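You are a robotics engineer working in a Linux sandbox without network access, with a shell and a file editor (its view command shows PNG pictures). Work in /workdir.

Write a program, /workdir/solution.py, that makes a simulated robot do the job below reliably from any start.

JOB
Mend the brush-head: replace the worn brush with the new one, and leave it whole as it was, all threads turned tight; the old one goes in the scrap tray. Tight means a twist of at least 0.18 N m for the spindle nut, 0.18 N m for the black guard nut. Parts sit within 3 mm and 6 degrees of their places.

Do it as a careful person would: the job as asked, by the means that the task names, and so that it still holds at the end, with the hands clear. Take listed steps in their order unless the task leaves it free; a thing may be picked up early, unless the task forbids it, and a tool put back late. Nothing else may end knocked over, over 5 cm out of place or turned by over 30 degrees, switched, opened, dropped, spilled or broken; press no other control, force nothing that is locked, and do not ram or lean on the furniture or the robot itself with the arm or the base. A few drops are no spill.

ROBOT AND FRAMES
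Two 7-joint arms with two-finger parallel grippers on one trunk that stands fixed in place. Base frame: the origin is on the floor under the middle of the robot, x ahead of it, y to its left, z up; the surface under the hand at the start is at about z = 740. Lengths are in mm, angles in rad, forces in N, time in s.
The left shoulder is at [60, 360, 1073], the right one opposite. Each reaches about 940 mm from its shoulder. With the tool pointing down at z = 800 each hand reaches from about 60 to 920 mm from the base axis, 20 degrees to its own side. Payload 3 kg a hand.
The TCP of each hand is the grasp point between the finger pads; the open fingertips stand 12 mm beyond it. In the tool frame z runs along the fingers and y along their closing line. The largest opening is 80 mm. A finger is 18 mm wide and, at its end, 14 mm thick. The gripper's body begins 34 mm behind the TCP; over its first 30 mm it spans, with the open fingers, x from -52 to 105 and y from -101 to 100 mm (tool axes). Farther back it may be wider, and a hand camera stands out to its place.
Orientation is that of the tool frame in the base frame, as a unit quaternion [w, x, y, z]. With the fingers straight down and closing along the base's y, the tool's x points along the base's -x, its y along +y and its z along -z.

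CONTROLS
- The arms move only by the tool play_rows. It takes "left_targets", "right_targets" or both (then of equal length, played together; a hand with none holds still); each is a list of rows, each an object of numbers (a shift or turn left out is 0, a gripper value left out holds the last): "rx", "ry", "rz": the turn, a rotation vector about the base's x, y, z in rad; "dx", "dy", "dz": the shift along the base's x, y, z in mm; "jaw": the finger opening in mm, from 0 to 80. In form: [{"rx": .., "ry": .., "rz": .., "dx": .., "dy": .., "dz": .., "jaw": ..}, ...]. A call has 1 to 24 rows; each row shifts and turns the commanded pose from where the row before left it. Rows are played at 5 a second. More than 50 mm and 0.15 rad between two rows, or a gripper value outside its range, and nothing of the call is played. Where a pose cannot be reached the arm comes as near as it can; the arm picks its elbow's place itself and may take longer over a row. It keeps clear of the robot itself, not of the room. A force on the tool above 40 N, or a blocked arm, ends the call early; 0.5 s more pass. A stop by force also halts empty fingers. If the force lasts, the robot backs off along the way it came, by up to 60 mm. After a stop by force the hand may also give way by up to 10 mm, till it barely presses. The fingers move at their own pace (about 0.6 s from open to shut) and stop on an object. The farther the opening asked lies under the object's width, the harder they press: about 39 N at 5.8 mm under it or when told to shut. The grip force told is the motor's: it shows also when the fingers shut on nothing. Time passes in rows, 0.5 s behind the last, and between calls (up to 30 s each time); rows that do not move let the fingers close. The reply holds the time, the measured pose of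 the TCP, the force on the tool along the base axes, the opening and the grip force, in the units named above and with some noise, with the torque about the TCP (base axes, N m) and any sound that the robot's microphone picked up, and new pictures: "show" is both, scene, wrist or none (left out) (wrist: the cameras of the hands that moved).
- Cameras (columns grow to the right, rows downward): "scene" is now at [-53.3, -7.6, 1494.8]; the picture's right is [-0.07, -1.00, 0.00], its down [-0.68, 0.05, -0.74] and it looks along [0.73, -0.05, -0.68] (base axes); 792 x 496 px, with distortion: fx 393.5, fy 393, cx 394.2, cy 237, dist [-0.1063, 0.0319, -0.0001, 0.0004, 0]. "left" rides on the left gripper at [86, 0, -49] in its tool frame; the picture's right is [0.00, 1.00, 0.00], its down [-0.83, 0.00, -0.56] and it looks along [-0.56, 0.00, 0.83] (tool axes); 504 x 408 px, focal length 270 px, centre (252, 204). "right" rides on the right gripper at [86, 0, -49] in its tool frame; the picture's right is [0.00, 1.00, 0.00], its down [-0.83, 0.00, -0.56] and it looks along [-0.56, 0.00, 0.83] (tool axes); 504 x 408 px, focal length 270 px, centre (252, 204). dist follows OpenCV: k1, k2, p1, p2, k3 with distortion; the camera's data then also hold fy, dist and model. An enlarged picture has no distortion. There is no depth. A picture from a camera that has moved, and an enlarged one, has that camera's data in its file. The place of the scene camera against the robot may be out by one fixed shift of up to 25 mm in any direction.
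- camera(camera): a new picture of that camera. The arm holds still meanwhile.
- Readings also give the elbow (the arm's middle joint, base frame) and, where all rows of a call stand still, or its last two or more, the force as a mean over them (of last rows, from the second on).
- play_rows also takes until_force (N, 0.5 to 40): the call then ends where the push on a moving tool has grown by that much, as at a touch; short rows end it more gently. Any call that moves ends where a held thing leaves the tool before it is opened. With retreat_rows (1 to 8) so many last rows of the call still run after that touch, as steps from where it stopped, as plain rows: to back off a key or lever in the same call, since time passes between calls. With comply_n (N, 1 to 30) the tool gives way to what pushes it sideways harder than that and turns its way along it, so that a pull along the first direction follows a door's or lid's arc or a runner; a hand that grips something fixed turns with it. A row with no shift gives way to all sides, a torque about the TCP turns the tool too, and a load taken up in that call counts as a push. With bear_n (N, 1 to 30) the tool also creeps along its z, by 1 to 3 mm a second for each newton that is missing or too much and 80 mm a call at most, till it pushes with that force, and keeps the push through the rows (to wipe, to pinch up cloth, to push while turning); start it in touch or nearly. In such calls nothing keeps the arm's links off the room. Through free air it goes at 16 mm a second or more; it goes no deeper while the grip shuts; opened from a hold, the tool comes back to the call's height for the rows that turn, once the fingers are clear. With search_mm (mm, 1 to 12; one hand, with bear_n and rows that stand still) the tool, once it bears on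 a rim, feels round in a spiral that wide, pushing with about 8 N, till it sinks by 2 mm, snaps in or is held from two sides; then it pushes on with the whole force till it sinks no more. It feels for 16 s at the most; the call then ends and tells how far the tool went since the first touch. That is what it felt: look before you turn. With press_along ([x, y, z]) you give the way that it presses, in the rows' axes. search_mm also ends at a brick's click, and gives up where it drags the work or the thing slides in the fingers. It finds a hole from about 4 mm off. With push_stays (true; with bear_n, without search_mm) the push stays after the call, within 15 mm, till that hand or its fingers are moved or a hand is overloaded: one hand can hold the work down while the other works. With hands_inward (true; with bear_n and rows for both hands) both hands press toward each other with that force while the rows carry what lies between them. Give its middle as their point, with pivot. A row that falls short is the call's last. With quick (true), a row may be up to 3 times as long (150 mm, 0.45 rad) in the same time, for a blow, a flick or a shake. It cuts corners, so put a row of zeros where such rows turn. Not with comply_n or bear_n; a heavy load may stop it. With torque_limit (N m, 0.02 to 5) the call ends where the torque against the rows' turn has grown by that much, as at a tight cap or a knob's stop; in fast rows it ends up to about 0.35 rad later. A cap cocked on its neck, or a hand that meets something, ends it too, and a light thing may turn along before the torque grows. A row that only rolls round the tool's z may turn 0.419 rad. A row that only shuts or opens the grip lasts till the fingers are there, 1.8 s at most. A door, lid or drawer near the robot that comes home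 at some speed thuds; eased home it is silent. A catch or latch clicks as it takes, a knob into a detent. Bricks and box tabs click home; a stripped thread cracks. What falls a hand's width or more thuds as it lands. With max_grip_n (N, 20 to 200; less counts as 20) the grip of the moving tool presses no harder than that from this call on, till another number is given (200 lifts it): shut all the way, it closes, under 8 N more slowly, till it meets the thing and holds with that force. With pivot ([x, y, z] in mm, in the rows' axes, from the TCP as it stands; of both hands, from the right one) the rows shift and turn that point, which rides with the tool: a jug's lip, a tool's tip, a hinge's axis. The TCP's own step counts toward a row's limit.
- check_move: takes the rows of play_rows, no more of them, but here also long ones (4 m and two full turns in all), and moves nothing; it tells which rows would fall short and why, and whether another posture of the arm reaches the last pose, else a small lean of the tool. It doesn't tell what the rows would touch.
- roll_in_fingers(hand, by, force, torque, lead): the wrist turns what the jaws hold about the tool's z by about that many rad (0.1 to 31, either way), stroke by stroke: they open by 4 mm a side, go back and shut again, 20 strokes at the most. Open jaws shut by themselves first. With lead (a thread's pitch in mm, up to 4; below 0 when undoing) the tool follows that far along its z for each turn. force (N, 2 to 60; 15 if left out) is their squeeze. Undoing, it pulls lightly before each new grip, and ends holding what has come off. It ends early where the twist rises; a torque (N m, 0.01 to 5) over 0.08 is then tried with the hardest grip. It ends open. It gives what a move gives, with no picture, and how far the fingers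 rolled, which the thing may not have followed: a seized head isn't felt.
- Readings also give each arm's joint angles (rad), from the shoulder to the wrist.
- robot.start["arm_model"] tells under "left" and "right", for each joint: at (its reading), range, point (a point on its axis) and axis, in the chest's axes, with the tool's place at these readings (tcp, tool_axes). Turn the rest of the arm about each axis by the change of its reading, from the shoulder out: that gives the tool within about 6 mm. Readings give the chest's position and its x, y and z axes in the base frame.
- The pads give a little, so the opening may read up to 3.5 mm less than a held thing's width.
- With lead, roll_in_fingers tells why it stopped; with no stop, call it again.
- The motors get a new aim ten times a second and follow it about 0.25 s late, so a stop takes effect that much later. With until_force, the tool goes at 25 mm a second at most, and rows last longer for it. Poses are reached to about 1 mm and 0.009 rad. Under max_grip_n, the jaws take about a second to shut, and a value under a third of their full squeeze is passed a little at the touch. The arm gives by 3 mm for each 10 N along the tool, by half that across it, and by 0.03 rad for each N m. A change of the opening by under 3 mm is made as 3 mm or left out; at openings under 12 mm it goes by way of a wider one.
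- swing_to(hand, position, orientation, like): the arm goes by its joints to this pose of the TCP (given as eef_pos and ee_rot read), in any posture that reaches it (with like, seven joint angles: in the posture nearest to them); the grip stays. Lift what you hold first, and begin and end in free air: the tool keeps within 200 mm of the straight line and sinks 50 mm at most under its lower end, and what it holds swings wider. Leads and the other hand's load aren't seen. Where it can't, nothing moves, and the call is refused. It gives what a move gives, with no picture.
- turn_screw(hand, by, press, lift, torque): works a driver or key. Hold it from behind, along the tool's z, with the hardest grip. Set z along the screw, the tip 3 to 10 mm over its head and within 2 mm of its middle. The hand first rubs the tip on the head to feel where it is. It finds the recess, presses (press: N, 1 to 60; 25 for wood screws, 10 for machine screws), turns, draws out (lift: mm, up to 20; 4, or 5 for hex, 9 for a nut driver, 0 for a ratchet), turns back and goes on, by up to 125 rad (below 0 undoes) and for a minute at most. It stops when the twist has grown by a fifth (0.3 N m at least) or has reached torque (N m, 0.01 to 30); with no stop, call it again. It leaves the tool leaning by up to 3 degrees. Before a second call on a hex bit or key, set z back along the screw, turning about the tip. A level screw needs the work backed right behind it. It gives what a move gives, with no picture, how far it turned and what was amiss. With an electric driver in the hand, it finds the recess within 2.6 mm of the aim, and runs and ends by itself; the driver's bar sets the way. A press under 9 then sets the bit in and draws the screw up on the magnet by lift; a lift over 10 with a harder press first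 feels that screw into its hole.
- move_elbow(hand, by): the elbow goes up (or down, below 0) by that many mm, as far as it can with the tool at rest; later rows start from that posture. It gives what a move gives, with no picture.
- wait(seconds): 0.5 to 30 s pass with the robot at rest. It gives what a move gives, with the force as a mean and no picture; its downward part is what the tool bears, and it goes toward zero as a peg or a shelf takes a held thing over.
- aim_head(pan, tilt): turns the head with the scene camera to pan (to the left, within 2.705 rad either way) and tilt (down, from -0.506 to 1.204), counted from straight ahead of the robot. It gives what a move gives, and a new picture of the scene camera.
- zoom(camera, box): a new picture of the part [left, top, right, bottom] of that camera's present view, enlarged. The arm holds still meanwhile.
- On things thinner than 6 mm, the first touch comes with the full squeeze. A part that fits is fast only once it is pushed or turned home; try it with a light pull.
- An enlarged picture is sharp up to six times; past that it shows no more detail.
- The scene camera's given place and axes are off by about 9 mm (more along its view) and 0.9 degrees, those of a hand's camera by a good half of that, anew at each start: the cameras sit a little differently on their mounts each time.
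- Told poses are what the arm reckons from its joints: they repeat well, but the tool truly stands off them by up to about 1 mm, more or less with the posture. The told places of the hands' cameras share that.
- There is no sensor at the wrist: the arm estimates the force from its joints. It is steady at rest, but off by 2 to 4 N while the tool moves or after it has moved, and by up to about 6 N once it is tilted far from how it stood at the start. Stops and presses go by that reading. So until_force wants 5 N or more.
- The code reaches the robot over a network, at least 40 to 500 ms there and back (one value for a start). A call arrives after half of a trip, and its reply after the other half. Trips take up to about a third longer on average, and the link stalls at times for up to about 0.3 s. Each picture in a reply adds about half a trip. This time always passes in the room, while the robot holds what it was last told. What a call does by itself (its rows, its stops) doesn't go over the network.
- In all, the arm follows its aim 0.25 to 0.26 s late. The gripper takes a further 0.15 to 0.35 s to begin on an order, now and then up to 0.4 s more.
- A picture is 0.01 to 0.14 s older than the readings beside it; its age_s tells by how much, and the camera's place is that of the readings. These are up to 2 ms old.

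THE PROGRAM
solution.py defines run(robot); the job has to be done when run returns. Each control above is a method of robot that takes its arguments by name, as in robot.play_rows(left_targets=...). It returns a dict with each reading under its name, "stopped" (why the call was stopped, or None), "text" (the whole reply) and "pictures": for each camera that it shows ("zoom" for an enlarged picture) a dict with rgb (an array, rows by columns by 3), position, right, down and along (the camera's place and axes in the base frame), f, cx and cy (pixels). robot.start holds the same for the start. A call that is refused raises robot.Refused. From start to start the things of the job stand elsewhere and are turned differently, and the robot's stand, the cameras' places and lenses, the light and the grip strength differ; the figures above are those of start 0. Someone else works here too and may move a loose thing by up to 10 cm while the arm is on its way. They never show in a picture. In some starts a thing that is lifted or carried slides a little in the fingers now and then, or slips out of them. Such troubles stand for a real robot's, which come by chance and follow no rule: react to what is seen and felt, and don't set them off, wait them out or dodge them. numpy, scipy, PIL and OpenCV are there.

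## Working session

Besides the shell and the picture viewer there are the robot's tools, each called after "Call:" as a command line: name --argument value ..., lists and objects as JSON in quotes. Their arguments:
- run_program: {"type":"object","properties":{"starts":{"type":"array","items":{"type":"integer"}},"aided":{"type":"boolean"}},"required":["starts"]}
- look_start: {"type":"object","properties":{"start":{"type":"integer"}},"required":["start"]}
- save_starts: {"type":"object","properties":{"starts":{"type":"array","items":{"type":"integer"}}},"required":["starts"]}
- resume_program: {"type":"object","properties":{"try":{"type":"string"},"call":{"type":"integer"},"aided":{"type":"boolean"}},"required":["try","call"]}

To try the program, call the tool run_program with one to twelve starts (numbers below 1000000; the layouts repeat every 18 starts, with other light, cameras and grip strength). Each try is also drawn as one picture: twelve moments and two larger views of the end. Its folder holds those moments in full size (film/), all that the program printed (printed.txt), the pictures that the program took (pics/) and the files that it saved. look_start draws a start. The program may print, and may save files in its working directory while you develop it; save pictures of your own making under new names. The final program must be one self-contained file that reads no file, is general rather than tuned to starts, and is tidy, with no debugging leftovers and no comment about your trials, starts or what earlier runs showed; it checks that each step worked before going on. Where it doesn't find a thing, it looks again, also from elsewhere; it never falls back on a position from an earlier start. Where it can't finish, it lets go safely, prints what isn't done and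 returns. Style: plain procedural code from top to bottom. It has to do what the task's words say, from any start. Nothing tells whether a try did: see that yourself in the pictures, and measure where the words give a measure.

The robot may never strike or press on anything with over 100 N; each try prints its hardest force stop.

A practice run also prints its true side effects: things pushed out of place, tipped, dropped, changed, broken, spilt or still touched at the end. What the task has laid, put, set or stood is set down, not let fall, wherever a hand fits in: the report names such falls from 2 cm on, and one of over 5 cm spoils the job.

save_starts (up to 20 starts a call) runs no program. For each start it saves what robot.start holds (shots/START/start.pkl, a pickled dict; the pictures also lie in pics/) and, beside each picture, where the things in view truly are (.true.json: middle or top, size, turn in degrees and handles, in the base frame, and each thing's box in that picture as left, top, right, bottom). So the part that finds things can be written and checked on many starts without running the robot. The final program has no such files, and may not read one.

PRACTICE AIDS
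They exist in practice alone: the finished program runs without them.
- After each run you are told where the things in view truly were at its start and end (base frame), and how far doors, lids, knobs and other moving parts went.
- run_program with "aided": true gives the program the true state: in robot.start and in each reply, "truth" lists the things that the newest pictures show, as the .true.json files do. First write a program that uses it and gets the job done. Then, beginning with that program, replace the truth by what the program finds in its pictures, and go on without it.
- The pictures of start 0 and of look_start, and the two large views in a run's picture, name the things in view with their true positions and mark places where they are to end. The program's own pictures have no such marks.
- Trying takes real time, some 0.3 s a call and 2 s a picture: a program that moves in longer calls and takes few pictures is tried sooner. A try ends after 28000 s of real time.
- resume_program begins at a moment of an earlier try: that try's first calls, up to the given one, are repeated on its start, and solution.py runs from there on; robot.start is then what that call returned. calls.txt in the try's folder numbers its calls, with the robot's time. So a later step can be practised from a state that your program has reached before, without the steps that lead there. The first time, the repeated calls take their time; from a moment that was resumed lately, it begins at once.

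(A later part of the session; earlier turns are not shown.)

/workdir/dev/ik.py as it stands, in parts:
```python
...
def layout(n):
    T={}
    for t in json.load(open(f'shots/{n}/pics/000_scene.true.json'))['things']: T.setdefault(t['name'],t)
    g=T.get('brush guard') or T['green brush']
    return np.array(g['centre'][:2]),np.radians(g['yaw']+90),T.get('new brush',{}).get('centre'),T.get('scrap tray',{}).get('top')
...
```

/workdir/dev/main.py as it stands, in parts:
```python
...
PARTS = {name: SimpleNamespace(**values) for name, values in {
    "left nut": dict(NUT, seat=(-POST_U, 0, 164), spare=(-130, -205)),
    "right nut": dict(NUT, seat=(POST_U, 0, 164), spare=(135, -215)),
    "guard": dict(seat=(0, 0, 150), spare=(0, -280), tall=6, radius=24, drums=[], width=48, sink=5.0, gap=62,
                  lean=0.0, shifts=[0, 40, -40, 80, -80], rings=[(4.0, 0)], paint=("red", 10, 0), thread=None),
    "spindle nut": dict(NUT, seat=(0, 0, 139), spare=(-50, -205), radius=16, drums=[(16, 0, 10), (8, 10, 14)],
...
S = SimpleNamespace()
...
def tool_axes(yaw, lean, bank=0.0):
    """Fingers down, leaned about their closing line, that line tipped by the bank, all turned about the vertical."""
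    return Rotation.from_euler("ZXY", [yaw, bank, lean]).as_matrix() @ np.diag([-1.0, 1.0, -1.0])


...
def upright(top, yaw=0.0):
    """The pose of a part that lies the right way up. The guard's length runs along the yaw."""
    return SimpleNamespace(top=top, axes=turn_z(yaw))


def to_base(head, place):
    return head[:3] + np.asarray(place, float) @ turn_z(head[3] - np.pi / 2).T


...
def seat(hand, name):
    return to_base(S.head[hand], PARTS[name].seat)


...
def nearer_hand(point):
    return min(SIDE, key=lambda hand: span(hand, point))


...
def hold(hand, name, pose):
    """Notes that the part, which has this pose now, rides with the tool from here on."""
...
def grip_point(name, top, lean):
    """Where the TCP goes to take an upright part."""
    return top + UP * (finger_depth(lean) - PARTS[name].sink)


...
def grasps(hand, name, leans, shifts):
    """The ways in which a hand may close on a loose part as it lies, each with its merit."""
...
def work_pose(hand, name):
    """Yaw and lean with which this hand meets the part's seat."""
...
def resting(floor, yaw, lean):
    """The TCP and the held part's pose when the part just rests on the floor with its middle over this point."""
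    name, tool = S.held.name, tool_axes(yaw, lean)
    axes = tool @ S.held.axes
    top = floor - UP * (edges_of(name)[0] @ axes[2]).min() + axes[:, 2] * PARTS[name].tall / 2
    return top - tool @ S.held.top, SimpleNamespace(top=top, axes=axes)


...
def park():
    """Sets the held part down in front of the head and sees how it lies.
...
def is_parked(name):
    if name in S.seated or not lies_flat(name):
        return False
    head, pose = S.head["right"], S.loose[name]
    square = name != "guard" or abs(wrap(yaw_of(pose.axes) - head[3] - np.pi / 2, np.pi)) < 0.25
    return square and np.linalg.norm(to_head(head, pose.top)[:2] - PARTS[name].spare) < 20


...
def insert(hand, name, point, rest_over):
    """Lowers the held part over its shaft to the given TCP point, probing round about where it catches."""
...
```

```bash
cd /workdir; sed -n 1000,1485p dev/main.py
```

```text
# ---------------------------------------------------------------- taking and setting down

def place_in_hand(hand, name, picture):
    """Where the held part's bore is against the TCP, in axes that turn with the yaw; None if not seen."""
    part, axes = PARTS[name], measured_axes(hand)
    frame = turn_z(yaw_of(axes))
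    expected = tcp(hand) - grip_point(name, np.zeros(3), S.aim[hand].lean) - frame[:, 0] * POST_U * (name == "guard")
    view = corrected(dict(picture, position=tcp(hand) + axes @ S.rig[hand].centre), S.mount[hand])
    score, point = best_match(view, expected, 10, 0.4, part.rings[:2])
    dbg("in hand", name, round(float(score), 2), (sharpen(view, point, part.rings) - expected) @ frame, reading(hand, "width"), true(name), tcp(hand))  #D
    return (sharpen(view, point, part.rings) - expected) @ frame if score > 0.2 else None


def close_on(hand, name, point, width=None):
    """Lowers the open fingers round a part and grips it."""
    if feel_to(hand, point):
        if tcp(hand)[2] > point[2] + 3 and feel_to(hand, point, 9) and tcp(hand)[2] > point[2] + 3:
            raise Setback(f"something is in the way of the {name}")
        play(hand, rows_to(hand, tcp(hand) + UP * 1.2))
    grip(hand, name, width)


def lift(hand, point):
    """Raises the held part without dragging along what it may catch on."""
    name = S.held.name
    if all(feel_to(hand, point, 10, step=5) for _ in range(3)):
        S.loose[name] = upright(tcp(hand))
        let_go(hand, S.held.width + 14)
        raise Setback(f"the {name} is caught")


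def resting(floor, yaw, lean):
    """The TCP and the held part's pose when the part just rests on the floor with its middle over this point."""
    name, tool = S.held.name, tool_axes(yaw, lean)
    axes = tool @ S.held.axes
    top = floor - UP * (edges_of(name)[0] @ axes[2]).min() + axes[:, 2] * PARTS[name].tall / 2
    return top - tool @ S.held.top, SimpleNamespace(top=top, axes=axes)


def set_down(floor, yaw, lean):
    """Carries the held part to a place, lowers it until it rests there, lets go and draws the hand away."""
    hand, name = S.held.hand, S.held.name
    point, pose = resting(floor, yaw, lean)
    askew = pose.axes[2, 2] < 0.99
    travel(hand, point + UP * (40 if askew else 20), yaw, lean)
    if not feel_to(hand, point - UP * 20):
        raise Setback(f"the {name} found nothing to rest on")
    if tcp(hand)[2] > point[2] + 3:
        feel_to(hand, point - UP * 20, 8)
    dbg("set down", name, tcp(hand) - point, true(name))  #D
    S.loose[name] = pose
    let_go(hand, S.held.width + 13)
    away = rows_to(hand, S.aim[hand].point + turn_z(yaw) @ [45.0, 0, 5.0], step=5) if lean > 1.3 else []
    move(hand, away + rows_to(hand, S.aim[hand].point + UP * 55, step=10 if askew else 25))


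def park():
    """Sets the held part down in front of the head and sees how it lies.

    A part that is held askew goes to the mat's edge, over which the tool can lean farther to right it.
    """
    hand, name = S.held.hand, S.held.name
    lean, left = righting(name, S.held.top, S.held.axes[:, 2], S.aim[hand].lean)
    places = [PARTS[name].spare]
    if left > 0.1 or lean > SLANT + 0.1:
        places = [(SIDE[hand] * u, MAT_FRONT_V + max(25, 1.4 * PARTS[name].radius)) for u in (190, 250, 310)]
    options = []
    for place, turn in product(places, np.radians(np.arange(-270, 271, 10))):
        floor, yaw = floor_under(hand, to_base(S.head[hand], (*place, 0))), easy_yaw(hand, lean) + turn
        point = resting(floor, yaw, lean)[0]
        if wrist_allows(hand, point, yaw, lean):
            room = clearance(hand, name, point, tool_axes(yaw, lean), min(80, S.held.width + 13), floor[2])
            options.append(SimpleNamespace(hand=hand, point=point, yaw=yaw, lean=lean, bank=0.0, floor=floor,
                                           room=room, merit=room - 2 * abs(turn)))
    option = best_of(options, -15)
    if option is None:
        raise Setback(f"there is no way to set the {name} down")
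    set_down(option.floor, option.yaw, lean)
    if not (lies_flat(name) and spot(hand, name, 30)):
        locate(name)


def rescue(name):
    """Takes a part that lies awkwardly in whatever way is open, and parks it as nearly upright as can be."""
    leans = (0.0, np.radians(-30), BACKWARD, OUTREACH, np.radians(25), SLANT)
    grasp = best_of([grasp for hand in SIDE for grasp in grasps(hand, name, leans, PARTS[name].shifts)], -3)
    if grasp is None:
        raise Setback(f"the {name} lies where no hand can get at it")
    hand = grasp.hand
    S.failed.append(grasp)
    travel(hand, grasp.point + grasp.normal * 30, grasp.yaw, grasp.lean, grasp.gap, grasp.bank)
    close_on(hand, name, grasp.point, grasp.width)
    dbg("rescue", name, reading(hand, "width"), round(grasp.width, 1), tcp(hand) - grasp.point, true(name))  #D
    hold(hand, name, S.loose[name])
    u, v, h = to_head(S.head[hand], grasp.point)
    lift(hand, S.aim[hand].point + UP * (max(15, 180 - h) if abs(u) < 110 and abs(v) < 70 else 15))
    S.failed.pop()
    park()


def pick(grasp, name):
    """Looks at a flat part from close by and takes it. Tells whether it still lay where it was thought to."""
    hand, yaw, lean = grasp.hand, grasp.yaw, grasp.lean
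    travel(hand, grasp.point + UP * 50, yaw, lean, gap=grasp.gap + 20)
    if not spot(hand, name, 30):
        locate(name)
        return False
    pose = S.loose[name]
    point = grip_point(name, pose.top, lean)
    swing = wrap(yaw_of(pose.axes) - yaw, np.pi) if name == "guard" else 0.0
    if np.linalg.norm(point - grasp.point) > 8 or abs(swing) > 0.15:
        return False
    move(hand, [{"jaw": float(grasp.gap)}] + rows_to(hand, point + UP * 30, yaw + swing))
    close_on(hand, name, point)
    for across in yaw + SIDE[hand] * np.pi / 2 * np.array([-1, 1]) if name != "guard" and lean == 0 else ():
        room = clearance(hand, name, point, tool_axes(across, lean), grasp.gap, pose.top[2] - PARTS[name].tall)
        if wrist_allows(hand, point, across, lean) and room > 2:        # a second grip, crosswise, centres it
            move(hand, [{"jaw": float(grasp.gap)}] + rows_to(hand, point + UP * 25)
                 + rows_to(hand, yaw=across, roll=0.4) + rows_to(hand, point + UP * 15))
            close_on(hand, name, point)
            break
    hold(hand, name, pose)
    S.held.seen = place_in_hand(hand, name, photograph(hand))
    return True


def fetch(hand, name, lean):
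    """Gets a loose part into this hand with this lean; from an awkward place it is first brought to the front."""
    for _ in range(8):
        grasp = best_of(grasps(hand, name, [lean], [0]), 2) if lies_flat(name) else None
        if grasp is None:
            rescue(name)
        elif pick(grasp, name):
            return
        if name in S.seated:
            break
    raise Setback(f"the {name} could not be picked up")


# ---------------------------------------------------------------- threads

def comes_off(hand):
    """Pulls lightly on the gripped nut and tells whether it followed."""
    start, height = S.aim[hand].point, tcp(hand)[2]
    play(hand, rows_to(hand, start + UP * 4.5))
    dbg("pull", tcp(hand)[2] - height, reading(hand, "ft_force"))  #D
    if tcp(hand)[2] - height > 2.2:
        return True
    play(hand, rows_to(hand, start))
    return False


def regrip(hand, name, point, yaw):
    """Lets go of a nut, turns back above the guard's ribs and grips it again."""
    let_go(hand, PARTS[name].gap)
    lift = UP * (8 if PARTS[name].seat[0] else 0)
    rows = rows_to(hand, point + lift) + rows_to(hand, yaw=yaw, roll=0.41) + rows_to(hand, point)
    if not play(hand, rows):
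        if S.reply["stopped"]:
            raise Setback(f"the fingers met something beside the {name}")
        play(hand, rows_to(hand, point))
    grip(hand, name)


def unscrew(hand, name, lean):
    """Turns the gripped nut anticlockwise, stroke by stroke, until it is free in the fingers."""
    pitch, free = PARTS[name].thread
    first, last = stroke_ends(hand, name, lean)
    low = grip_point(name, seat(hand, name), lean)
    turns = S.seated[name] / pitch
    while turns < 14:
        start = S.aim[hand].yaw
        point = low + UP * min(free, pitch * (turns + (last - start) / (2 * np.pi)))
        play(hand, rows_to(hand, point, last, roll=0.41))
        turns += max(0.1, (S.aim[hand].yaw - start) / (2 * np.pi))
        S.seated[name] = min(free, turns * pitch)
        if turns * pitch > free - 0.8 and comes_off(hand):
            dbg("free after", turns)  #D
            return
        regrip(hand, name, point, first)
    raise Setback(f"the {name} does not come off")


def is_tight(hand):
    """Turns on in small steps while the twist builds up. The reading is noisy, so three are averaged."""
    twists = []
    for _ in range(10):
        play(hand, rows_to(hand, yaw=S.aim[hand].yaw - 0.04))
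        twists.append(reading(hand, "wrist_torque")[2])
        dbg("twist", twists[-1], true(S.name))  #D
        if len(twists) >= 3 and not 0.12 < np.mean(twists[-3:]) < TIGHT_NM:
            break
    return np.mean(twists[-3:]) >= TIGHT_NM


def screw_down(hand, name, lean):
    """Turns the gripped nut, which rests on its thread, clockwise until it is tight."""
    pitch, free = PARTS[name].thread
    last, first = stroke_ends(hand, name, lean)
    low = np.r_[S.aim[hand].point[:2], grip_point(name, seat(hand, name), lean)[2]]
    play(hand, rows_to(hand, S.aim[hand].point - UP))
    rise, turns, tested = S.seated[name], 0.0, False
    for _ in range(50 if lean else 22):
        start = S.aim[hand].yaw
        left = max(0.0, rise - pitch * (turns + (start - last) / (2 * np.pi)))
        point = low + UP * left
        rows = rows_to(hand, point - UP * 0.7 * (turns < 1), last, roll=0.41 if left > 0.5 else 0.15)
        finished = play(hand, rows, torque_limit=TIGHT_NM)
        turns += (start - S.aim[hand].yaw) / (2 * np.pi)
        S.seated[name] = max(0.0, rise - pitch * turns)
        if not finished:
            dbg("stop after", turns)  #D
            if is_tight(hand):
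                dbg("tight after", turns)  #D
                return
            if S.aim[hand].yaw - last > 0.5 and S.reply["stopped"] is None:
                continue
        if turns > 1.2 and not tested:
            tested = True
            if comes_off(hand):
                lift_off(hand, name, lean)
                raise Setback(f"the {name} did not take the thread")
        regrip(hand, name, point, first)
    raise Setback(f"the {name} does not get tight")


# ---------------------------------------------------------------- steps of the job

def over_shaft(hand, name, point, lean):
    """The TCP straight above a point at which the held part is just clear of its shaft's tip."""
    part = PARTS[name]
    tip = S.head[hand][2] + (POST_H if part.seat[2] > 145 else SPINDLE_H)
    return grip_point(name, np.r_[point[:2], tip + part.tall + 8], lean)


def grip_on_head(hand, name, stroke_end):
    """Grips a seated part, a nut with the wrist at one end of its stroke. Returns the tool's lean."""
    yaw, lean = work_pose(hand, name)
    over = np.r_[seat(hand, name)[:2], travel_level(hand)]
    check_head(hand, over, S.head[hand][3] if name == "guard" else yaw, lean, gap=80)
    point = grip_point(name, seat(hand, name) + UP * S.seated[name], lean)
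    if PARTS[name].thread:
        yaw = stroke_ends(hand, name, lean)[stroke_end]
    travel(hand, over, yaw, lean, gap=PARTS[name].gap)
    move(hand, rows_to(hand, point + UP * 25, step=25))
    close_on(hand, name, point)
    dbg("gripped", name, reading(hand, "width"), tcp(hand) - point, true(name))  #D
    return lean


def lift_off(hand, name, lean):
    """Draws the gripped part off its shaft."""
    aim = S.aim[hand]
    hold(hand, name, upright(aim.point - grip_point(name, np.zeros(3), lean), aim.yaw))
    lift(hand, over_shaft(hand, name, aim.point, lean))


def take_from_head(hand, name):
    lean = grip_on_head(hand, name, 0)
    if PARTS[name].thread:
        unscrew(hand, name, lean)
    lift_off(hand, name, lean)


def is_parked(name):
    if name in S.seated or not lies_flat(name):
        return False
    head, pose = S.head["right"], S.loose[name]
    square = name != "guard" or abs(wrap(yaw_of(pose.axes) - head[3] - np.pi / 2, np.pi)) < 0.25
    return square and np.linalg.norm(to_head(head, pose.top)[:2] - PARTS[name].spare) < 20


def take_off(name):
    """Brings a part from the head to the place where it waits."""
    for _ in range(6):
        if is_parked(name):
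            return
        if name in S.seated:
            take_from_head(nearer_hand(seat("right", name)), name)
            park()
        else:
            rescue(name)
    raise Setback(f"the {name} could not be laid aside")


def scrap(name):
    """Takes the part off the head and sets it down in the tray."""
    hand = nearer_hand(S.tray)
    if name in S.seated:
        take_from_head(hand, name)
    elif S.loose[name].axes[2, 2] < -0.98 and np.linalg.norm((S.loose[name].top - S.tray)[:2]) < 30:
        return
    else:
        fetch(hand, name, SLANT)
    yaw = bearing(hand, S.tray) + SIDE[hand] * np.radians(152)
    travel(hand, np.r_[S.tray[:2], travel_level(hand)] + turn_z(yaw) @ [175.0, 0, 0], yaw, SLANT)
    tray = spot_tray(look(hand), hand, S.tray)
    if tray is None:
        park()
        find_tray()
        raise Setback("the tray was not where it had been")
    S.tray = tray
    set_down(np.r_[tray[:2], S.head[hand][2] + TRAY_FLOOR_H] + turn_z(yaw) @ [5.0, 0, 0], yaw, SLANT)
    if not spot(hand, name, 20):
        locate(name)
    if name in S.seated or np.linalg.norm((S.loose[name].top - tray)[:2]) > 30:
        raise Setback(f"the {name} is not in the tray")


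def insert(hand, name, point, rest_over):
    """Lowers the held part over its shaft to the given TCP point, probing round about where it catches."""
    probes = [(0, 0)] + [(radius, 2 * np.pi * k / count) for radius, count in ((1.4, 6), (2.8, 10))
                         for k in range(count)]
    for radius, angle in probes:
        goal = point + turn_z(angle) @ [radius, 0, 0]
        if radius:
            play(hand, rows_to(hand, S.aim[hand].point + UP * 3))
            play(hand, rows_to(hand, np.r_[goal[:2], S.aim[hand].point[2] + 1.5]))
        for force in (6, 9):
            feel_to(hand, goal - UP * 4, force)
            dbg("insert", name, radius, force, tcp(hand) - point, reading(hand, "ft_force"))  #D
            if tcp(hand)[2] - point[2] < rest_over:
                return
    raise Setback(f"the {name} does not go over its shaft")


def set_on_head(hand, name):
    """Fetches a loose part and lowers it over its shaft, a nut onto its thread. Returns the tool's lean."""
    part = PARTS[name]
    yaw, lean = work_pose(hand, name)
    over = np.r_[seat(hand, name)[:2], travel_level(hand)]
    if name == "guard":
        check_head(hand, over, S.head[hand][3], lean, gap=80)
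    fetch(hand, name, lean)
    if name == "guard":
        travel(hand, over, yaw, lean)
        picture = photograph(hand)
    else:
        picture = check_head(hand, over, yaw, lean)
    offset = place_in_hand(hand, name, picture)
    if offset is None or S.held.seen is None or np.linalg.norm(offset - S.held.seen) > 1.2:
        raise Setback(f"the {name} has shifted in the fingers")
    yaw = work_pose(hand, name)[0]
    if name == "guard":
        yaw += offset[1] / POST_U
        offset[1] = 0
    elif lean == 0:
        offset[0] = 0
    if part.thread:
        yaw = stroke_ends(hand, name, lean)[1]
    rise = part.thread[1] if part.thread else 0.0
    point = grip_point(name, seat(hand, name), lean) + UP * rise - turn_z(yaw) @ offset
    travel(hand, np.r_[point[:2], over[2]], yaw, lean)
    move(hand, rows_to(hand, over_shaft(hand, name, point, lean), step=20))
    insert(hand, name, point, 1.8 if part.thread else 2.7)
    S.held, S.seated[name] = None, rise
    return lean


def sits_home(hand, name):
    """Rises from a part that was just let go and tells whether the camera sees it down on its seat."""
    move(hand, rows_to(hand, S.aim[hand].point + UP * 45, step=20))
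    bore = seat(hand, name) - turn_z(S.aim[hand].yaw)[:, 0] * POST_U * (name == "guard")
    score, seen = best_match(look(hand), bore, 10, 0.5, PARTS[name].rings[:2])
    dbg("seated", name, round(float(score), 2), seen - bore, true(name))  #D
    if score < 0.25 or np.linalg.norm(seen - bore) > 2.5 or S.seated[name] > 1:
        del S.seated[name]
        S.loose[name] = upright(seat(hand, name))
        locate(name)
    return S.seated.get(name, np.inf) < 2


def put_on(name):
    """Sets a part in its place on the head and, if it is a nut, screws it down."""
    part = PARTS[name]
    if name in S.seated and not part.thread:
        return
    hand = nearer_hand(S.loose[name].top if name == "new brush" else seat("right", name))
    lean = grip_on_head(hand, name, 1) if name in S.seated else set_on_head(hand, name)
    if part.thread:
        screw_down(hand, name, lean)
    let_go(hand, part.gap)
    if not sits_home(hand, name):
        if name in S.seated:
            take_from_head(hand, name)
        raise Setback(f"the {name} did not go down onto its seat")


def make_safe():
    """Sets down whatever is held, lets go of whatever is gripped and takes the hands away."""
    if S.held:
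        park()
    for hand in SIDE:
        if reading(hand, "finger_force") > 5:
            let_go(hand, max(reading(hand, "width") + 8, 34))
    for hand in SIDE:
        rest(hand)


def persist(step, name):
    """Does a step; after a setback it sees what has become of the part and tries again."""
    S.name = name; dbg("=====", step.__name__, name)  #D
    for attempt in range(ATTEMPTS):
        try:
            if attempt:
                make_safe()
                if name in S.loose:
                    locate(name)
            return step(name)
        except Setback as setback:
            print(f"Setback: {setback}.")
            dbg("SETBACK", setback)  #D
            last = setback
            if sum("SETBACK" in l and ("not found" in l or "no hand" in l) for l in S.log) >= 2: break  #D
    raise last


def prepare(name):
    """Finds the head, the tray and the part that is to go in."""
    make_safe()
    first = find_head()
    for hand in (first, OTHER[first]):
        calibrate(hand)
    find_tray()
    S.loose[name] = upright(to_base(S.head["left"], (-240, -50, MAT_H)))
    locate(name)


def record(hand, name, views, near, fit):  #D
    dbg("FIT", name, round(float(fit.score), 2), to_head(S.head[hand], fit.middle).round(1), "tilt", np.degrees(np.arccos(fit.axes[2, 2])).round(), S.fits, is_plausible(hand, name, views, fit), fit.middle.round(1), true(name))  #D
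    import pickle; pickle.dump(dict(hand=hand, name=name, near=near, truth=S.truth, S={k: getattr(S, k) for k in ("head", "seated", "loose", "tray")}, views=[dict(vars(v), rgb=cv2.imencode(".png", v.rgb.clip(0, 255).round().astype(np.uint8))[1]) for v in views]), open(f"fit{S.calls[0]}.pkl", "wb"))  #D
class Tap:  #D
    def __init__(s, robot): s.r = robot; s.Refused = robot.Refused; s.start = robot.start; s.last = None; s.rng = np.random.default_rng(int(robot.start['pictures']['scene']['rgb'].sum()))  #D
    def __getattr__(s, k):  #D
        def call(**kw):  #D
            S.calls[0] += 1; drop = False  #D
            if k == 'play_rows' and S.held and S.held.hand + '_targets' in kw:  #D
                rows = kw[S.held.hand + '_targets']  #D
                if s.last is not S.held: s.last = S.held; s.left = s.rng.uniform(*DROP[1:3]) if s.rng.random() < DROP[0] / (1 + sum('INJECT ' + S.held.name in l for l in S.log)) else 1e9  #D
                for i, row in enumerate(rows):  #D
                    s.left -= np.hypot(row.get('dx', 0), row.get('dy', 0)) + DROP[3] * abs(row.get('dz', 0))  #D
                    if s.left < 0:  #D
                        rows = [dict(r) for r in rows[:i + 2]]; rows[max(i - 1, 0)]['jaw'] = float(min(80, S.held.width + 14)); kw[S.held.hand + '_targets'] = rows; drop = True; dbg('INJECT', S.held.name); break  #D
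            r = getattr(s.r, k)(**kw)  #D
            if drop: r['stopped'] = 'left the tool (injected)'  #D
            if r.get('truth'): S.truth = r['truth']  #D
            if k == 'check_move' and 'every row' not in r['text']: dbg('check', r['text'][:200])  #D
            return r  #D
        return call  #D


def run(robot):
    S.calls, S.truth, S.log = [0], [], []  #D
    S.robot, S.reply = robot, robot.start
    S.robot = Tap(robot)  #D
    S.aim, S.head, S.mount, S.tint, S.rig = {}, {}, {}, {}, {}
    S.seated = {name: 0.0 for name in PARTS if name != "new brush"}
    S.loose, S.failed, S.held, S.tray = {}, [], None, None
    for hand in SIDE:
        adopt_pose(hand)
        S.mount[hand], S.tint[hand] = np.zeros(6), np.ones(3)
        camera, axes = corrected(robot.start["pictures"][hand], S.mount[hand]), measured_axes(hand)
        S.rig[hand] = SimpleNamespace(centre=(camera.centre - tcp(hand)) @ axes, axes=axes.T @ camera.axes)
    covers = ["left nut", "right nut", "guard", "spindle nut", "flange", "green brush", "spacer"]
    steps = ([("find the head, the tray and the new brush", prepare, "new brush")]
             + [(f"take off the {name}", take_off, name) for name in covers]
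             + [("put the worn brush in the scrap tray", scrap, "worn brush")]
             + [(f"fit the {name}", put_on, name) for name in ["new brush"] + covers[::-1]])
    steps = steps[:STEPS]  #D
    try:
        while steps:
            persist(*steps[0][1:])
            steps.pop(0)
    except (Setback, robot.Refused) as trouble:
        print(f"Gave up because {trouble}. Not done: " + "; ".join(step[0] for step in steps) + ".")
    finally: open("log.txt", "w").write("\n".join(S.log))  #D
    try:
        make_safe()
        for hand in SIDE:
            rest(hand)
    except (Setback, robot.Refused) as trouble:
        print(f"The hands are not clear: {trouble}.")
    if not steps:
        print("The brush-head is mended.")
    dbg("END"); open("log.txt", "w").write("\n".join(S.log) + "\n")  #D
```

```bash
cd /workdir/dev; cat build.sh; echo ------; cat off.py; echo ------; cat dr.py; echo ------; cat fit.py | head -150; echo -----; cat plan.py; cat ed.py
```

```text
#!/bin/bash
# build.sh [steps|final]
cd /workdir
if [ "$1" = final ]; then grep -v '#D$' dev/main.py | cat -s > /tmp/s.py; python - <<'P'
import re
s=open('/workdir/dev/main.py').read()
s='\n'.join(l for l in s.split('\n') if not l.endswith('#D'))
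s=re.sub(r'\n{4,}','\n\n\n',s)
open('/workdir/solution.py','w').write(s)
P
else cp dev/main.py solution.py; echo "STEPS = ${1:-99}; DROP = ${2:-(0,0,0,0)}" >> solution.py; fi
python -c "import ast;ast.parse(open('/workdir/solution.py').read())"
------
import sys,json,glob,os; sys.path.insert(0,'/workdir/dev')
import numpy as np, cv2
from PIL import Image
import main as m
np.set_printoptions(suppress=True,precision=2,linewidth=200)
def pic(f):
    d={k:(np.array(v) if isinstance(v,list) else v) for k,v in json.load(open(f[:-4]+'.json')).items()}; d['rgb']=np.array(Image.open(f).convert('RGB')); return d
def save(ims,name='/tmp/m1.png',cols=6):
    h=max(i.shape[0] for i in ims); w=max(i.shape[1] for i in ims); M=np.zeros((h*((len(ims)+cols-1)//cols),w*min(cols,len(ims)),3),np.uint8)
    for k,i in enumerate(ims): M[k//cols*h:k//cols*h+i.shape[0],k%cols*w:k%cols*w+i.shape[1]]=i.clip(0,255)
    Image.fromarray(M).save(name)
def patch(v,p,half=25,cell=.25,t=''):
    im=m.flatten(v,np.array(p,float),int(half/cell),cell); im=(255*(im/255)**.7).astype(np.uint8).copy(); n=len(im)//2
    cv2.circle(im,(n,n),1,(0,255,0)); cv2.putText(im,t,(2,12),0,.42,(255,255,0)); return im
def picmap(run):
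    """call number -> picture file"""
    fs=sorted((f for f in glob.glob(run+'/pics/*.png') if not os.path.basename(f).startswith('000_')),key=lambda f:int(os.path.basename(f).split('_')[0]))
    cs=[int(l.split()[0]) for l in open(run+'/calls.txt') if l.split()[-1] in('camera','aim_head','zoom')]
    return dict(zip(cs[len(cs)-len(fs):],fs))
------
from off import *
S=m.S; m.dbg=lambda *a:None
def records():
    for run in sorted(glob.glob('/workdir/runs/017_*')):
        if not os.path.exists(run+'/drops.json'): continue
        pm=picmap(run)
        for r in json.load(open(run+'/drops.json')):
            r['run']=run[-3:]; r['files']=[pm[c] for c in r['calls']]; yield r
def load(r):
    S.head={h:np.array(v) for h,v in r['head'].items()}; S.mount={h:np.array(v) for h,v in r['mount'].items()}
    S.seated=set(r['seated']); S.loose={k:np.array(v) for k,v in r['loose'].items()}; S.direction=r['direction']; S.tray=np.array(r['tray'])
    return [m.corrected(pic(f),S.mount[h]) if 'scene' not in f else None for f,h in zip(r['files'],r['hands'])]
if __name__=='__main__':
    ims=[]
    for i,r in enumerate(records()):
        V=load(r); c=np.array(r['truth']['centre'],float); v=V[2]; p=m.project(v,c); R=int(max(45,m.PARTS[r['name']].radius*1.7 if r['name']!='guard' else 110))
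        im=cv2.resize(cv2.getRectSubPix(v.rgb,(2*R,2*R),tuple(map(float,p))),(150,150),interpolation=cv2.INTER_CUBIC)
        cv2.putText(im,f"{i} {r['name'][:3]} t{r['truth']['tilt']}",(2,12),0,.45,(0,255,255)); ims.append(im)
    save(ims,cols=10); print(len(ims))
------
from dr import *
from main import *
import time
SHAPE={'left nut':([(14,0,10),(7.5,10,14)],3.4),'right nut':([(14,0,10),(7.5,10,14)],3.4),'spindle nut':([(16,0,10),(8,10,14)],4.4),'flange':([(14,0,8),(26,8,11)],6.6),
 'spacer':([(14,0,12)],6.6),'guard':([],4)}
for b in('green brush','worn brush','new brush'): SHAPE[b]=([(15,0,12),(43,12,28)],6.6)
for k,(d,b) in SHAPE.items(): PARTS[k].drums=d; PARTS[k].bore=b

def edges_of(name):
    """Samples of a part's edges in its own frame: points, tangents and the normals of the two faces that meet."""
    part = PARTS[name]
    angles = np.arange(16) * np.pi / 8
    out = np.c_[np.cos(angles), np.sin(angles), np.zeros(16)]
    loops = []
    def add(points, outward, depth, facing, convex):
        face = np.tile(UP * facing, (len(points), 1))
        loops.append(np.stack([points - UP * depth, np.cross(UP, outward), face, outward if convex else face]))
    for depth, facing in ((0, 1), (part.tall, -1)):
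        for u in ((-POST_U, POST_U) if name == "guard" else (0,)):
            add(out * part.bore + [u, 0, 0], out, depth, facing, False)
        if name == "guard":
            for sign in (-1, 1):
                add(np.c_[np.linspace(-90, 90, 16), np.full(16, 24 * sign), np.zeros(16)], np.tile([0, sign, 0], (16, 1)), depth, facing, True)
                add(np.c_[np.full(8, 95 * sign), np.linspace(-20, 20, 8), np.zeros(8)], np.tile([sign, 0, 0], (8, 1)), depth, facing, True)
                if facing > 0:
                    for v, side in ((20, -1), (24, 1)):
                        add(np.c_[np.linspace(-45, 45, 8), np.full(8, v * sign), np.zeros(8)], np.tile([0, sign * side, 0], (8, 1)), -8, 1, side > 0)
    for radius, top, bottom in part.drums:
        add(out * (radius - 0.3), out, top, 1, True)
        add(out * (radius - 0.3), out, bottom, -1, True)
        if radius > 40:
            add(out * 21, out, top, 1, False)
            add(out * 21, out, bottom, -1, False)
    return np.concatenate(loops, axis=1).astype(np.float32)

def edge_map(view, near, blur):
    """Oriented edge strength, at a scale given in mm at the point."""
    scale = min(1.0, 1.2 * np.linalg.norm(near - view.centre) / (view.f * blur))
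    image = cv2.resize(view.rgb.astype(np.float32), None, fx=scale, fy=scale, interpolation=cv2.INTER_AREA)
    smooth = cv2.GaussianBlur(np.log(image + 15), (0, 0), 1.0)
    gx, gy = cv2.Sobel(smooth, -1, 1, 0) / 8, cv2.Sobel(smooth, -1, 0, 1) / 8
    edge = np.sqrt((gx * gx + gy * gy).mean(2))
    norm = 1 / (edge * (cv2.dilate(edge, np.ones((3, 3))) * K[1] + edge * (1 - K[1]) + K[0]) + 1e-9)
    return scale, image, np.dstack([(gx * gx - gy * gy).mean(2) * norm, (2 * gx * gy).mean(2) * norm])
K=[0.025,1.0,0.25]

def agreement(name, model, views, maps, middles, turns):
    part = PARTS[name]
    points, tangents, faces, flanks = model
    total = weight = 0.0
    tops = middles + turns[:, :, 2] * part.tall / 2
    for view, (scale, _, field) in zip(views, maps):
        eye = np.einsum("nij,ni->nj", turns, view.centre - tops).astype(np.float32)
        rays = eye[:, None] - points
        seen = np.maximum((rays * faces).sum(2), (rays * flanks).sum(2)) > 0
        for radius, top, bottom in part.drums:
            a, b = [np.maximum(0, (-depth - points[:, 2]) / rays[..., 2]) for depth in (top, bottom)]
            nearest = np.clip(-(rays * points)[..., :2].sum(2) / (rays[..., :2] ** 2).sum(2), np.minimum(a, b), np.maximum(a, b))
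            seen &= (a == b) | (np.linalg.norm(points[:, :2] + nearest[..., None] * rays[..., :2], axis=2) > radius - 0.5)
        to_camera = (turns.transpose(0, 2, 1) @ view.axes).astype(np.float32)
        local, along = -rays @ to_camera, tangents @ to_camera
        flat = local[..., :2] / local[..., 2:]
        x, y = np.moveaxis(along[..., :2] - flat * along[..., 2:], -1, 0)
        pixels = ((view.middle + view.f * flat + 0.5) * scale - 0.5).astype(np.float32)
        c, s = np.moveaxis(cv2.remap(field, pixels[..., 0], pixels[..., 1], cv2.INTER_LINEAR), -1, 0)
        length = np.hypot(x, y) + 1e-6
        total = total + (seen * np.maximum(((y * y - x * x) * c - 2 * x * y * s) / length, 0)).sum(1)
        weight = weight + (seen * length).sum(1)
    return total - K[2] * weight, total / weight

def fit_pose(name, views, near, ray, rng=np.random.default_rng(0)):
    part, model = PARTS[name], edges_of(name)
    size = 60 if name == "guard" else part.radius
    blurs = np.geomspace(max(2.5, size / 7), 0.5, 8)
    maps = [[edge_map(view, near, blur) for view in views] for blur in blurs]
    results = []
    for tilt in (0, np.pi / 2, np.pi):
        n = 2000
        turns = (Rotation.from_rotvec(rng.normal(0, 0.15, (n, 3))) * Rotation.from_euler("ZX", np.c_[rng.uniform(-np.pi, np.pi, n), np.full(n, tilt)])).as_matrix()
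        middles = near + rng.normal(0, size / 3.5, (n, 3)) * [1, 1, 0] + ray * rng.normal(0, 14, (n, 1))
        for blur, fields in zip(blurs, maps):
            for _ in range(2):
                merit, score = agreement(name, model, views, fields, middles, turns)
                order = np.argsort(-merit)
                best = (merit[order[0]], score[order[0]], middles[order[0]], turns[order[0]])
                kept = np.repeat(order[:25], 12)
                step = blur * rng.uniform(0, 1, (len(kept), 1)) * (np.arange(len(kept)) % 12 > 0)[:, None]
                middles = middles[kept] + step * rng.normal(0, 1, (len(kept), 3))
                turns = Rotation.from_rotvec(step * rng.normal(0, 1.3 / min(size, 35), (len(kept), 3))).as_matrix() @ turns[kept]
        results.append(best)
    return results

def draw(view, name, middle, turn, R=None):
    p=PARTS[name]; pts=(edges_of(name)[0]+UP*p.tall/2)@turn.T+middle; c=project(view,middle); px=project(view,pts)
    R=int(np.abs(px-c).max()*1.25)+4; im=cv2.resize(cv2.getRectSubPix(view.rgb,(2*R,2*R),tuple(map(float,c))),(200,200),interpolation=cv2.INTER_CUBIC)
    im=(255*(im/255)**.7).astype(np.uint8)
    for q in (px-c)*100/R+99.5: cv2.circle(im,tuple(int(round(x)) for x in q),0,(0,255,255),1)
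    return im
if __name__=='__main__':
    rng=np.random.default_rng(1); ims=[]; bad=0
    for i,r in enumerate(records()):
        V=[v for v in load(r)[1:]]; c=np.array(r['truth']['centre'],float); name=r['name']
        ray=(c-V[0].centre)/np.linalg.norm(c-V[0].centre)
        near=c+rng.normal(0,(60 if name=='guard' else PARTS[name].radius)/5,3)*[1,1,0]+ray*rng.normal(0,10)
        t=time.time(); res=fit_pose(name,V,near,ray); b=max(res,key=lambda x:x[0])
        tilt=np.degrees(np.arccos(b[3][2,2])); mid=b[2]+(b[3][:,2]*4 if name=='guard' else 0)
        tt=r['truth']['tilt']; e=abs(tilt-tt) if name!='spacer' else min(abs(tilt-tt),abs(180-tilt-tt))
        ok=np.linalg.norm(mid-c)<5.5 and e<9
        if not ok or '-v' in sys.argv: print(i,name[:9],'ok' if ok else 'BAD',mid-c,'tilt',round(tilt),tt,'merit',[round(float(x[0])) for x in res],'score',round(float(b[1]),2),round(time.time()-t,1))
        if not ok: bad+=1; ims+= [draw(v,name,b[2],b[3]) for v in V[:2]]
    print('bad',bad)
    if ims: save(ims,cols=8)
-----
import sys; sys.path.insert(0,'/workdir/dev')
import numpy as np, main as m, ik
from main import S,PARTS,to_base,UP
m.dbg=lambda *a:None
covers = ["left nut", "right nut", "guard", "spindle nut", "flange", "green brush", "spacer"]
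for n in range(18):
    c,psi,nb,tr=ik.layout(n)
    head=np.r_[c,740,psi]; S.head={'left':head,'right':head}
    S.tray=to_base(head,(279,72,37)); S.seated=set(PARTS)-{'new brush'}; S.loose={'new brush':np.r_[nb[:2],780] if nb else to_base(head,(-250,40,40))}; S.direction={}
    out=[]
    for name in covers:
        hand=m.nearer_hand(m.seat('right',name)); lean=m.work_pose(hand,name)[1]; part=PARTS[name]
        S.seated.remove(name)
        place=to_base(head,(*part.spare,part.tall)); place+=UP*m.floor_height(hand,place); S.direction[name]=psi+np.pi/2
        r,y=m.choose_yaw(hand,name,place,lean); S.loose[name]=place; out.append(f"{hand[0]}{r:3.0f}")
    S.seated.remove('worn brush'); out.append('|')
    for name in ['new brush']+covers[::-1]:
        hand=m.nearer_hand(S.loose[name] if name=='new brush' else m.seat('right',name)); lean=m.work_pose(hand,name)[1]
        r,y=m.choose_yaw(hand,name,S.loose[name],lean); out.append(f"{name[:3]} {hand[0]}{r:3.0f}/{np.degrees(y-psi):4.0f}")
        del S.loose[name]; S.seated.add(name)
    print(n,' '.join(out))
class Ed:
    def __enter__(s): s.s=open('/workdir/dev/main.py').read(); return s
    def __call__(s,a,b):
        assert s.s.count(a)==1,(s.s.count(a),a); s.s=s.s.replace(a,b)
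    def __exit__(s,t,*a):
        if t is None: open('/workdir/dev/main.py','w').write(s.s)
def between(rep,a,b,new):
    assert rep.s.count(a)==1,(rep.s.count(a),a); i=rep.s.index(a); j=rep.s.index(b,i+len(a)); rep.s=rep.s[:i]+new+rep.s[j:]
```

```bash
cd /workdir; ls; ls runs | tail -40; du -sh runs keep shots; df -h . | tail -1; cat dev/ik.py; cat dev/stat.py
```

```text
dev
keep
pics
runs
shots
solution.py
start0
013_start4
013_start7
014_start1
014_start11
014_start12
014_start15
014_start4
014_start7
015_start1
015_start11
015_start13
015_start17
015_start4
015_start7
016_start100
016_start101
016_start102
016_start103
016_start104
016_start105
016_start106
016_start107
016_start108
016_start109
016_start110
016_start111
017_start119
017_start120
017_start121
017_start122
017_start123
017_start124
017_start125
017_start126
017_start127
017_start128
017_start129
017_start130
018_start2
019_start107
768M	runs
21M	keep
72M	shots
/dev/vda        252G  2.3G   79G   3% /
import pickle,json,glob,numpy as np
from scipy.spatial.transform import Rotation as Rot
from scipy.optimize import least_squares
np.set_printoptions(suppress=True,precision=2,linewidth=200)
st=pickle.load(open('shots/0/start.pkl','rb')); M=st['arm_model']
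R0=np.diag([-1.,1,-1])
def RR(yaw,lean): return Rot.from_euler('ZY',[yaw,lean]).as_matrix()@R0
def layout(n):
    T={}
    for t in json.load(open(f'shots/{n}/pics/000_scene.true.json'))['things']: T.setdefault(t['name'],t)
    g=T.get('brush guard') or T['green brush']
    return np.array(g['centre'][:2]),np.radians(g['yaw']+90),T.get('new brush',{}).get('centre'),T.get('scrap tray',{}).get('top')
if __name__=='__main__':
    print(M['right'])
    for n in range(18):
        c,psi,nb,tr=layout(n); U=np.array([np.sin(psi),-np.cos(psi)]); V=np.array([np.cos(psi),np.sin(psi)])
        d=lambda p,s: round(float(np.hypot(p[0]-60,p[1]-360*s)))
        print(n,c,round(np.degrees(psi)),'spindle L/R',d(c,1),d(c,-1),'postL',d(c-78*U,1),d(c-78*U,-1),'postR',d(c+78*U,1),d(c+78*U,-1),'new',nb and (nb[:2],np.round([(nb[:2]-c)@U,(nb[:2]-c)@V]),d(nb,1)),'tray',tr and (tr[:2],d(tr,-1)))
def fk(h,q):
    m=M[h]; p=np.array(m['tcp'],float); R=np.array(m['tool_axes']).T; el=np.array(m['point'][3],float)
    for i in range(6,-1,-1):
        Q=Rot.from_rotvec(np.array(m['axis'][i])*(q[i]-m['at'][i])).as_matrix(); o=np.array(m['point'][i])
        p=o+Q@(p-o); R=Q@R
        if i<3: el=o+Q@(el-o)
    return p+[0,0,1073],R,el+[0,0,1073]
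def ik(h,p,yaw,lean,j3=0):
    R=RR(yaw,lean); s=1 if h=='left' else -1; m=M[h]
    q=np.array(m['at']); q[0]=np.arctan2(p[1]-360*s,p[0]-60); q[6]=q[0]+s*yaw; q[1]=.4;q[3]=1.4
    def f(q):
        P,Q,_=fk(h,q); return np.r_[(P-p)/300,Rot.from_matrix(Q@R.T).as_rotvec(),q[2]-j3]
    r=least_squares(f,q); return r.x,np.linalg.norm(r.fun[:3])*300
import re,glob,sys,numpy as np
np.set_printoptions(suppress=True,precision=1,linewidth=220)
for f in sorted(glob.glob(f'runs/{sys.argv[1]}_*/log.txt')):
    L=[l for l in open(f) if l.startswith('#')]
    cal=[re.search(r'\] ([\d.]+) ([\d.]+)( T|\s*$)',l).group(1) for l in L if ' CAL ' in l]
    d=[];prev=None
    for l in L:
        m=re.search(r'in hand (\D+) ([\d.-]+) \[([^\]]*)\]',l)
        if m:
            v=np.array(m.group(3).split(),float)
            if prev and prev[0]==m.group(1): d.append(f"{m.group(1)[:3]}{np.linalg.norm(v-prev[1]):.1f}")
            prev=(m.group(1),v)
        elif 'set down' in l or 'SETBACK' in l or '=====' in l: prev=None
    ins=[re.search(r'insert (\w{3})\D+ ([\d.]+) (\d+)',l).groups() for l in L if ' insert ' in l]
    print(f.split('/')[1],'cal',cal,'shift',' '.join(d),'| ins',' '.join(':'.join(i) for i in ins if i[1:]!=('0','6')))
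    tw=[];cur=[]
    for l in L:
        if 'stop after' in l: cur=[]
        if ' twist ' in l: cur.append(l.split()[3])
        if 'tight after' in l: tw.append(f"{float(l.split()[4]):.2f}:"+','.join(cur[-5:]))
    print('     free',[round(float(l.split()[4]),2) for l in L if 'free after' in l],'tight',' '.join(tw),'stops',sum('stop after' in l for l in L))
```

```bash
cd /workdir; cat > dev/plan.py <<'E'
import sys,time; sys.path.insert(0,'/workdir/dev')
import numpy as np, main as m, ik
from main import *
m.dbg=lambda *a:None; m.can_travel=lambda *a:True
class Done(Exception): pass
def sd(floor,yaw,lean):
    point,pose=resting(floor,yaw,lean); S.loose[S.held.name]=pose; raise Done
m.set_down=sd
ob=m.best_of
def bo(o,l):
    r=ob(o,l); S.last=r; return r
m.best_of=bo
covers = ["left nut", "right nut", "guard", "spindle nut", "flange", "green brush", "spacer"]
for n in range(18):
    t=time.time()
    c,psi,nb,tr=ik.layout(n)
    head=np.r_[c,740,psi]; S.head={'left':head,'right':head}; S.failed=[]
    S.tray=to_base(head,(279,72,37)); S.seated={k:0 for k in PARTS if k!='new brush'}; S.loose={'new brush':upright(np.r_[nb[:2],780] if nb else to_base(head,(-250,40,40)))}
    out=[]
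    for name in covers:
        hand=nearer_hand(seat('right',name)); yaw,lean=work_pose(hand,name); part=PARTS[name]
        S.aim={hand:SimpleNamespace(point=grip_point(name,seat(hand,name),lean),axes=tool_axes(yaw,lean),yaw=yaw,lean=lean,bank=0)}
        S.reply={hand+'_width':part.width}
        hold(hand,name,upright(seat(hand,name),yaw))
        try: m.park()
        except Done: pass
        S.held=None
        out.append(f"{hand[0]}{S.last.room:2.0f}/{np.degrees(S.last.yaw-psi):4.0f}{'' if is_parked(name) else '!!'}")
    del S.seated['worn brush']; out.append('|')
    for name in ['new brush']+covers[::-1]:
        hand=nearer_hand(S.loose[name].top if name=='new brush' else seat('right',name)); lean=work_pose(hand,name)[1]
        g=ob(grasps(hand,name,[lean],[0]),2); out.append(f"{name[:3]} {hand[0]}{g.room:2.0f}/{np.degrees(g.yaw-psi):4.0f}" if g else name+' NONE')
        del S.loose[name]; S.seated[name]=0
    print(n,' '.join(out),round(time.time()-t,1))
E
python dev/plan.py
```

```text
0 l 8/ -90 r 8/  90 r 8/  90 r 8/  90 r 8/  90 r 8/ 180 r 8/ 170 | new l 8/-170 spa r 8/ 170 gre r 8/ 180 fla r 8/  90 spi r 8/  90 gua r 8/  90 rig r 8/  90 lef l 8/ -90 2.9
1 l 8/ -90 r 8/  90 l 8/ -90 l 8/ -90 l 8/ -90 l 8/-180 l 8/-180 | new l 8/-180 spa l 8/-180 gre l 8/-180 fla l 8/ -90 spi l 8/ -90 gua l 8/ -90 rig r 8/  90 lef l 8/ -90 2.5
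2 l 8/ -90 r 8/  90 l 8/ -90 l 8/ -90 l 8/ -90 l 8/-180 l 8/-180 | new l 8/-160 spa l 8/-180 gre l 8/-180 fla l 8/ -90 spi l 8/ -90 gua l 8/ -90 rig r 8/  90 lef l 8/ -90 2.9
3 l 8/ -90 r 8/  90 l 8/ -90 l 8/ -90 l 8/ -90 l 8/-180 l 8/-180 | new l 8/-170 spa l 8/-180 gre l 8/-180 fla l 8/ -90 spi l 8/ -90 gua l 8/ -90 rig r 8/  90 lef l 8/ -90 2.8
4 r 8/  90 r 8/  90 r 8/  90 r 8/  90 r 8/  90 r 8/ 180 r 8/ 170 | new l 8/-170 spa r 8/ 170 gre r 8/ 180 fla r 8/  90 spi r 8/  90 gua r 8/  90 rig r 8/  90 lef r 8/  90 2.8
5 l 8/ -90 r 8/  90 r 8/  90 r 8/  90 r 8/  90 r 8/ 180 r 8/ 180 | new l 8/-160 spa r 8/ 180 gre r 8/ 180 fla r 8/  90 spi r 8/  90 gua r 8/  90 rig r 8/  90 lef l 8/ -90 2.8
6 l 8/ -90 r 8/  90 r 8/  90 r 8/  90 r 8/  90 r 8/ 180 r 8/ 180 | new l 8/-160 spa r 8/ 180 gre r 8/ 180 fla r 8/  90 spi r 8/  90 gua r 8/  90 rig r 8/  90 lef l 8/ -90 2.9
7 l 8/ -90 r 8/  90 l 8/ -90 l 8/ -90 l 8/ -90 l 8/-180 l 8/-180 | new l 8/-150 spa l 8/-180 gre l 8/-180 fla l 8/ -90 spi l 8/ -90 gua l 8/ -90 rig r 8/  90 lef l 8/ -90 3.1
8 l 8/ -90 r 8/  90 r 8/  90 r 8/  90 r 8/  90 r 8/ 180 r 8/ 170 | new l 8/-170 spa r 8/ 170 gre r 8/ 180 fla r 8/  90 spi r 8/  90 gua r 8/  90 rig r 8/  90 lef l 8/ -90 2.9
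9 l 8/ -90 r 8/  90 r 8/  90 r 8/  90 r 8/  90 r 8/ 180 r 8/ 180 | new l 8/-160 spa r 8/ 180 gre r 8/ 180 fla r 8/  90 spi r 8/  90 gua r 8/  90 rig r 8/  90 lef l 8/ -90 2.9
10 l 8/ -90 r 8/  90 l 8/ -90 l 8/ -90 l 8/ -90 l 8/-180 l 8/-180 | new brush NONE spa l 8/-180 gre l 8/-180 fla l 8/ -90 spi l 8/ -90 gua l 8/ -90 rig r 8/  90 lef l 8/ -90 3.0
11 l 8/ -90 r 8/  90 l 8/ -90 l 8/ -90 l 8/ -90 l 8/-180 l 8/-180 | new l 8/-180 spa l 8/-180 gre l 8/-180 fla l 8/ -90 spi l 8/ -90 gua l 8/ -90 rig r 8/  90 lef l 8/ -90 2.7
12 l 8/ -90 l 8/ -90 l 8/ -90 l 8/ -90 l 8/ -90 l 8/-180 l 8/-180 | new l 8/-160 spa l 8/-180 gre l 8/-180 fla l 8/ -90 spi l 8/ -90 gua l 8/ -90 rig l 8/ -90 lef l 8/ -90 2.9
13 l 8/ -90 r 8/  90 l 8/ -90 l 8/ -90 l 8/ -90 l 8/-180 l 8/-180 | new brush NONE spa l 8/-180 gre l 8/-180 fla l 8/ -90 spi l 8/ -90 gua l 8/ -90 rig r 8/  90 lef l 8/ -90 2.8
14 l 8/ -90 r 8/  90 r 8/  90 r 8/  90 r 8/  90 r 8/ 180 r 8/ 170 | new brush NONE spa r 8/ 170 gre r 8/ 180 fla r 8/  90 spi r 8/  90 gua r 8/  90 rig r 8/  90 lef l 8/ -90 2.7
15 l 8/ -90 r 8/  90 l 8/ -90 l 8/ -90 l 8/ -90 l 8/-180 l 8/-180 | new l 8/-160 spa l 8/-180 gre l 8/-180 fla l 8/ -90 spi l 8/ -90 gua l 8/ -90 rig r 8/  90 lef l 8/ -90 2.7
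16 l 8/ -90 r 8/  90 r 8/  90 r 8/  90 r 8/  90 r 8/ 180 r 8/ 180 | new l 8/-160 spa r 8/ 180 gre r 8/ 180 fla r 8/  90 spi r 8/  90 gua r 8/  90 rig r 8/  90 lef l 8/ -90 2.9
17 l 8/ -90 r 8/  90 r 8/  90 r 8/  90 r 8/  90 r 8/ 180 r 8/ 170 | new brush NONE spa r 8/ 170 gre r 8/ 180 fla r 8/  90 spi r 8/  90 gua r 8/  90 rig r 8/  90 lef l 8/ -90 2.9
```

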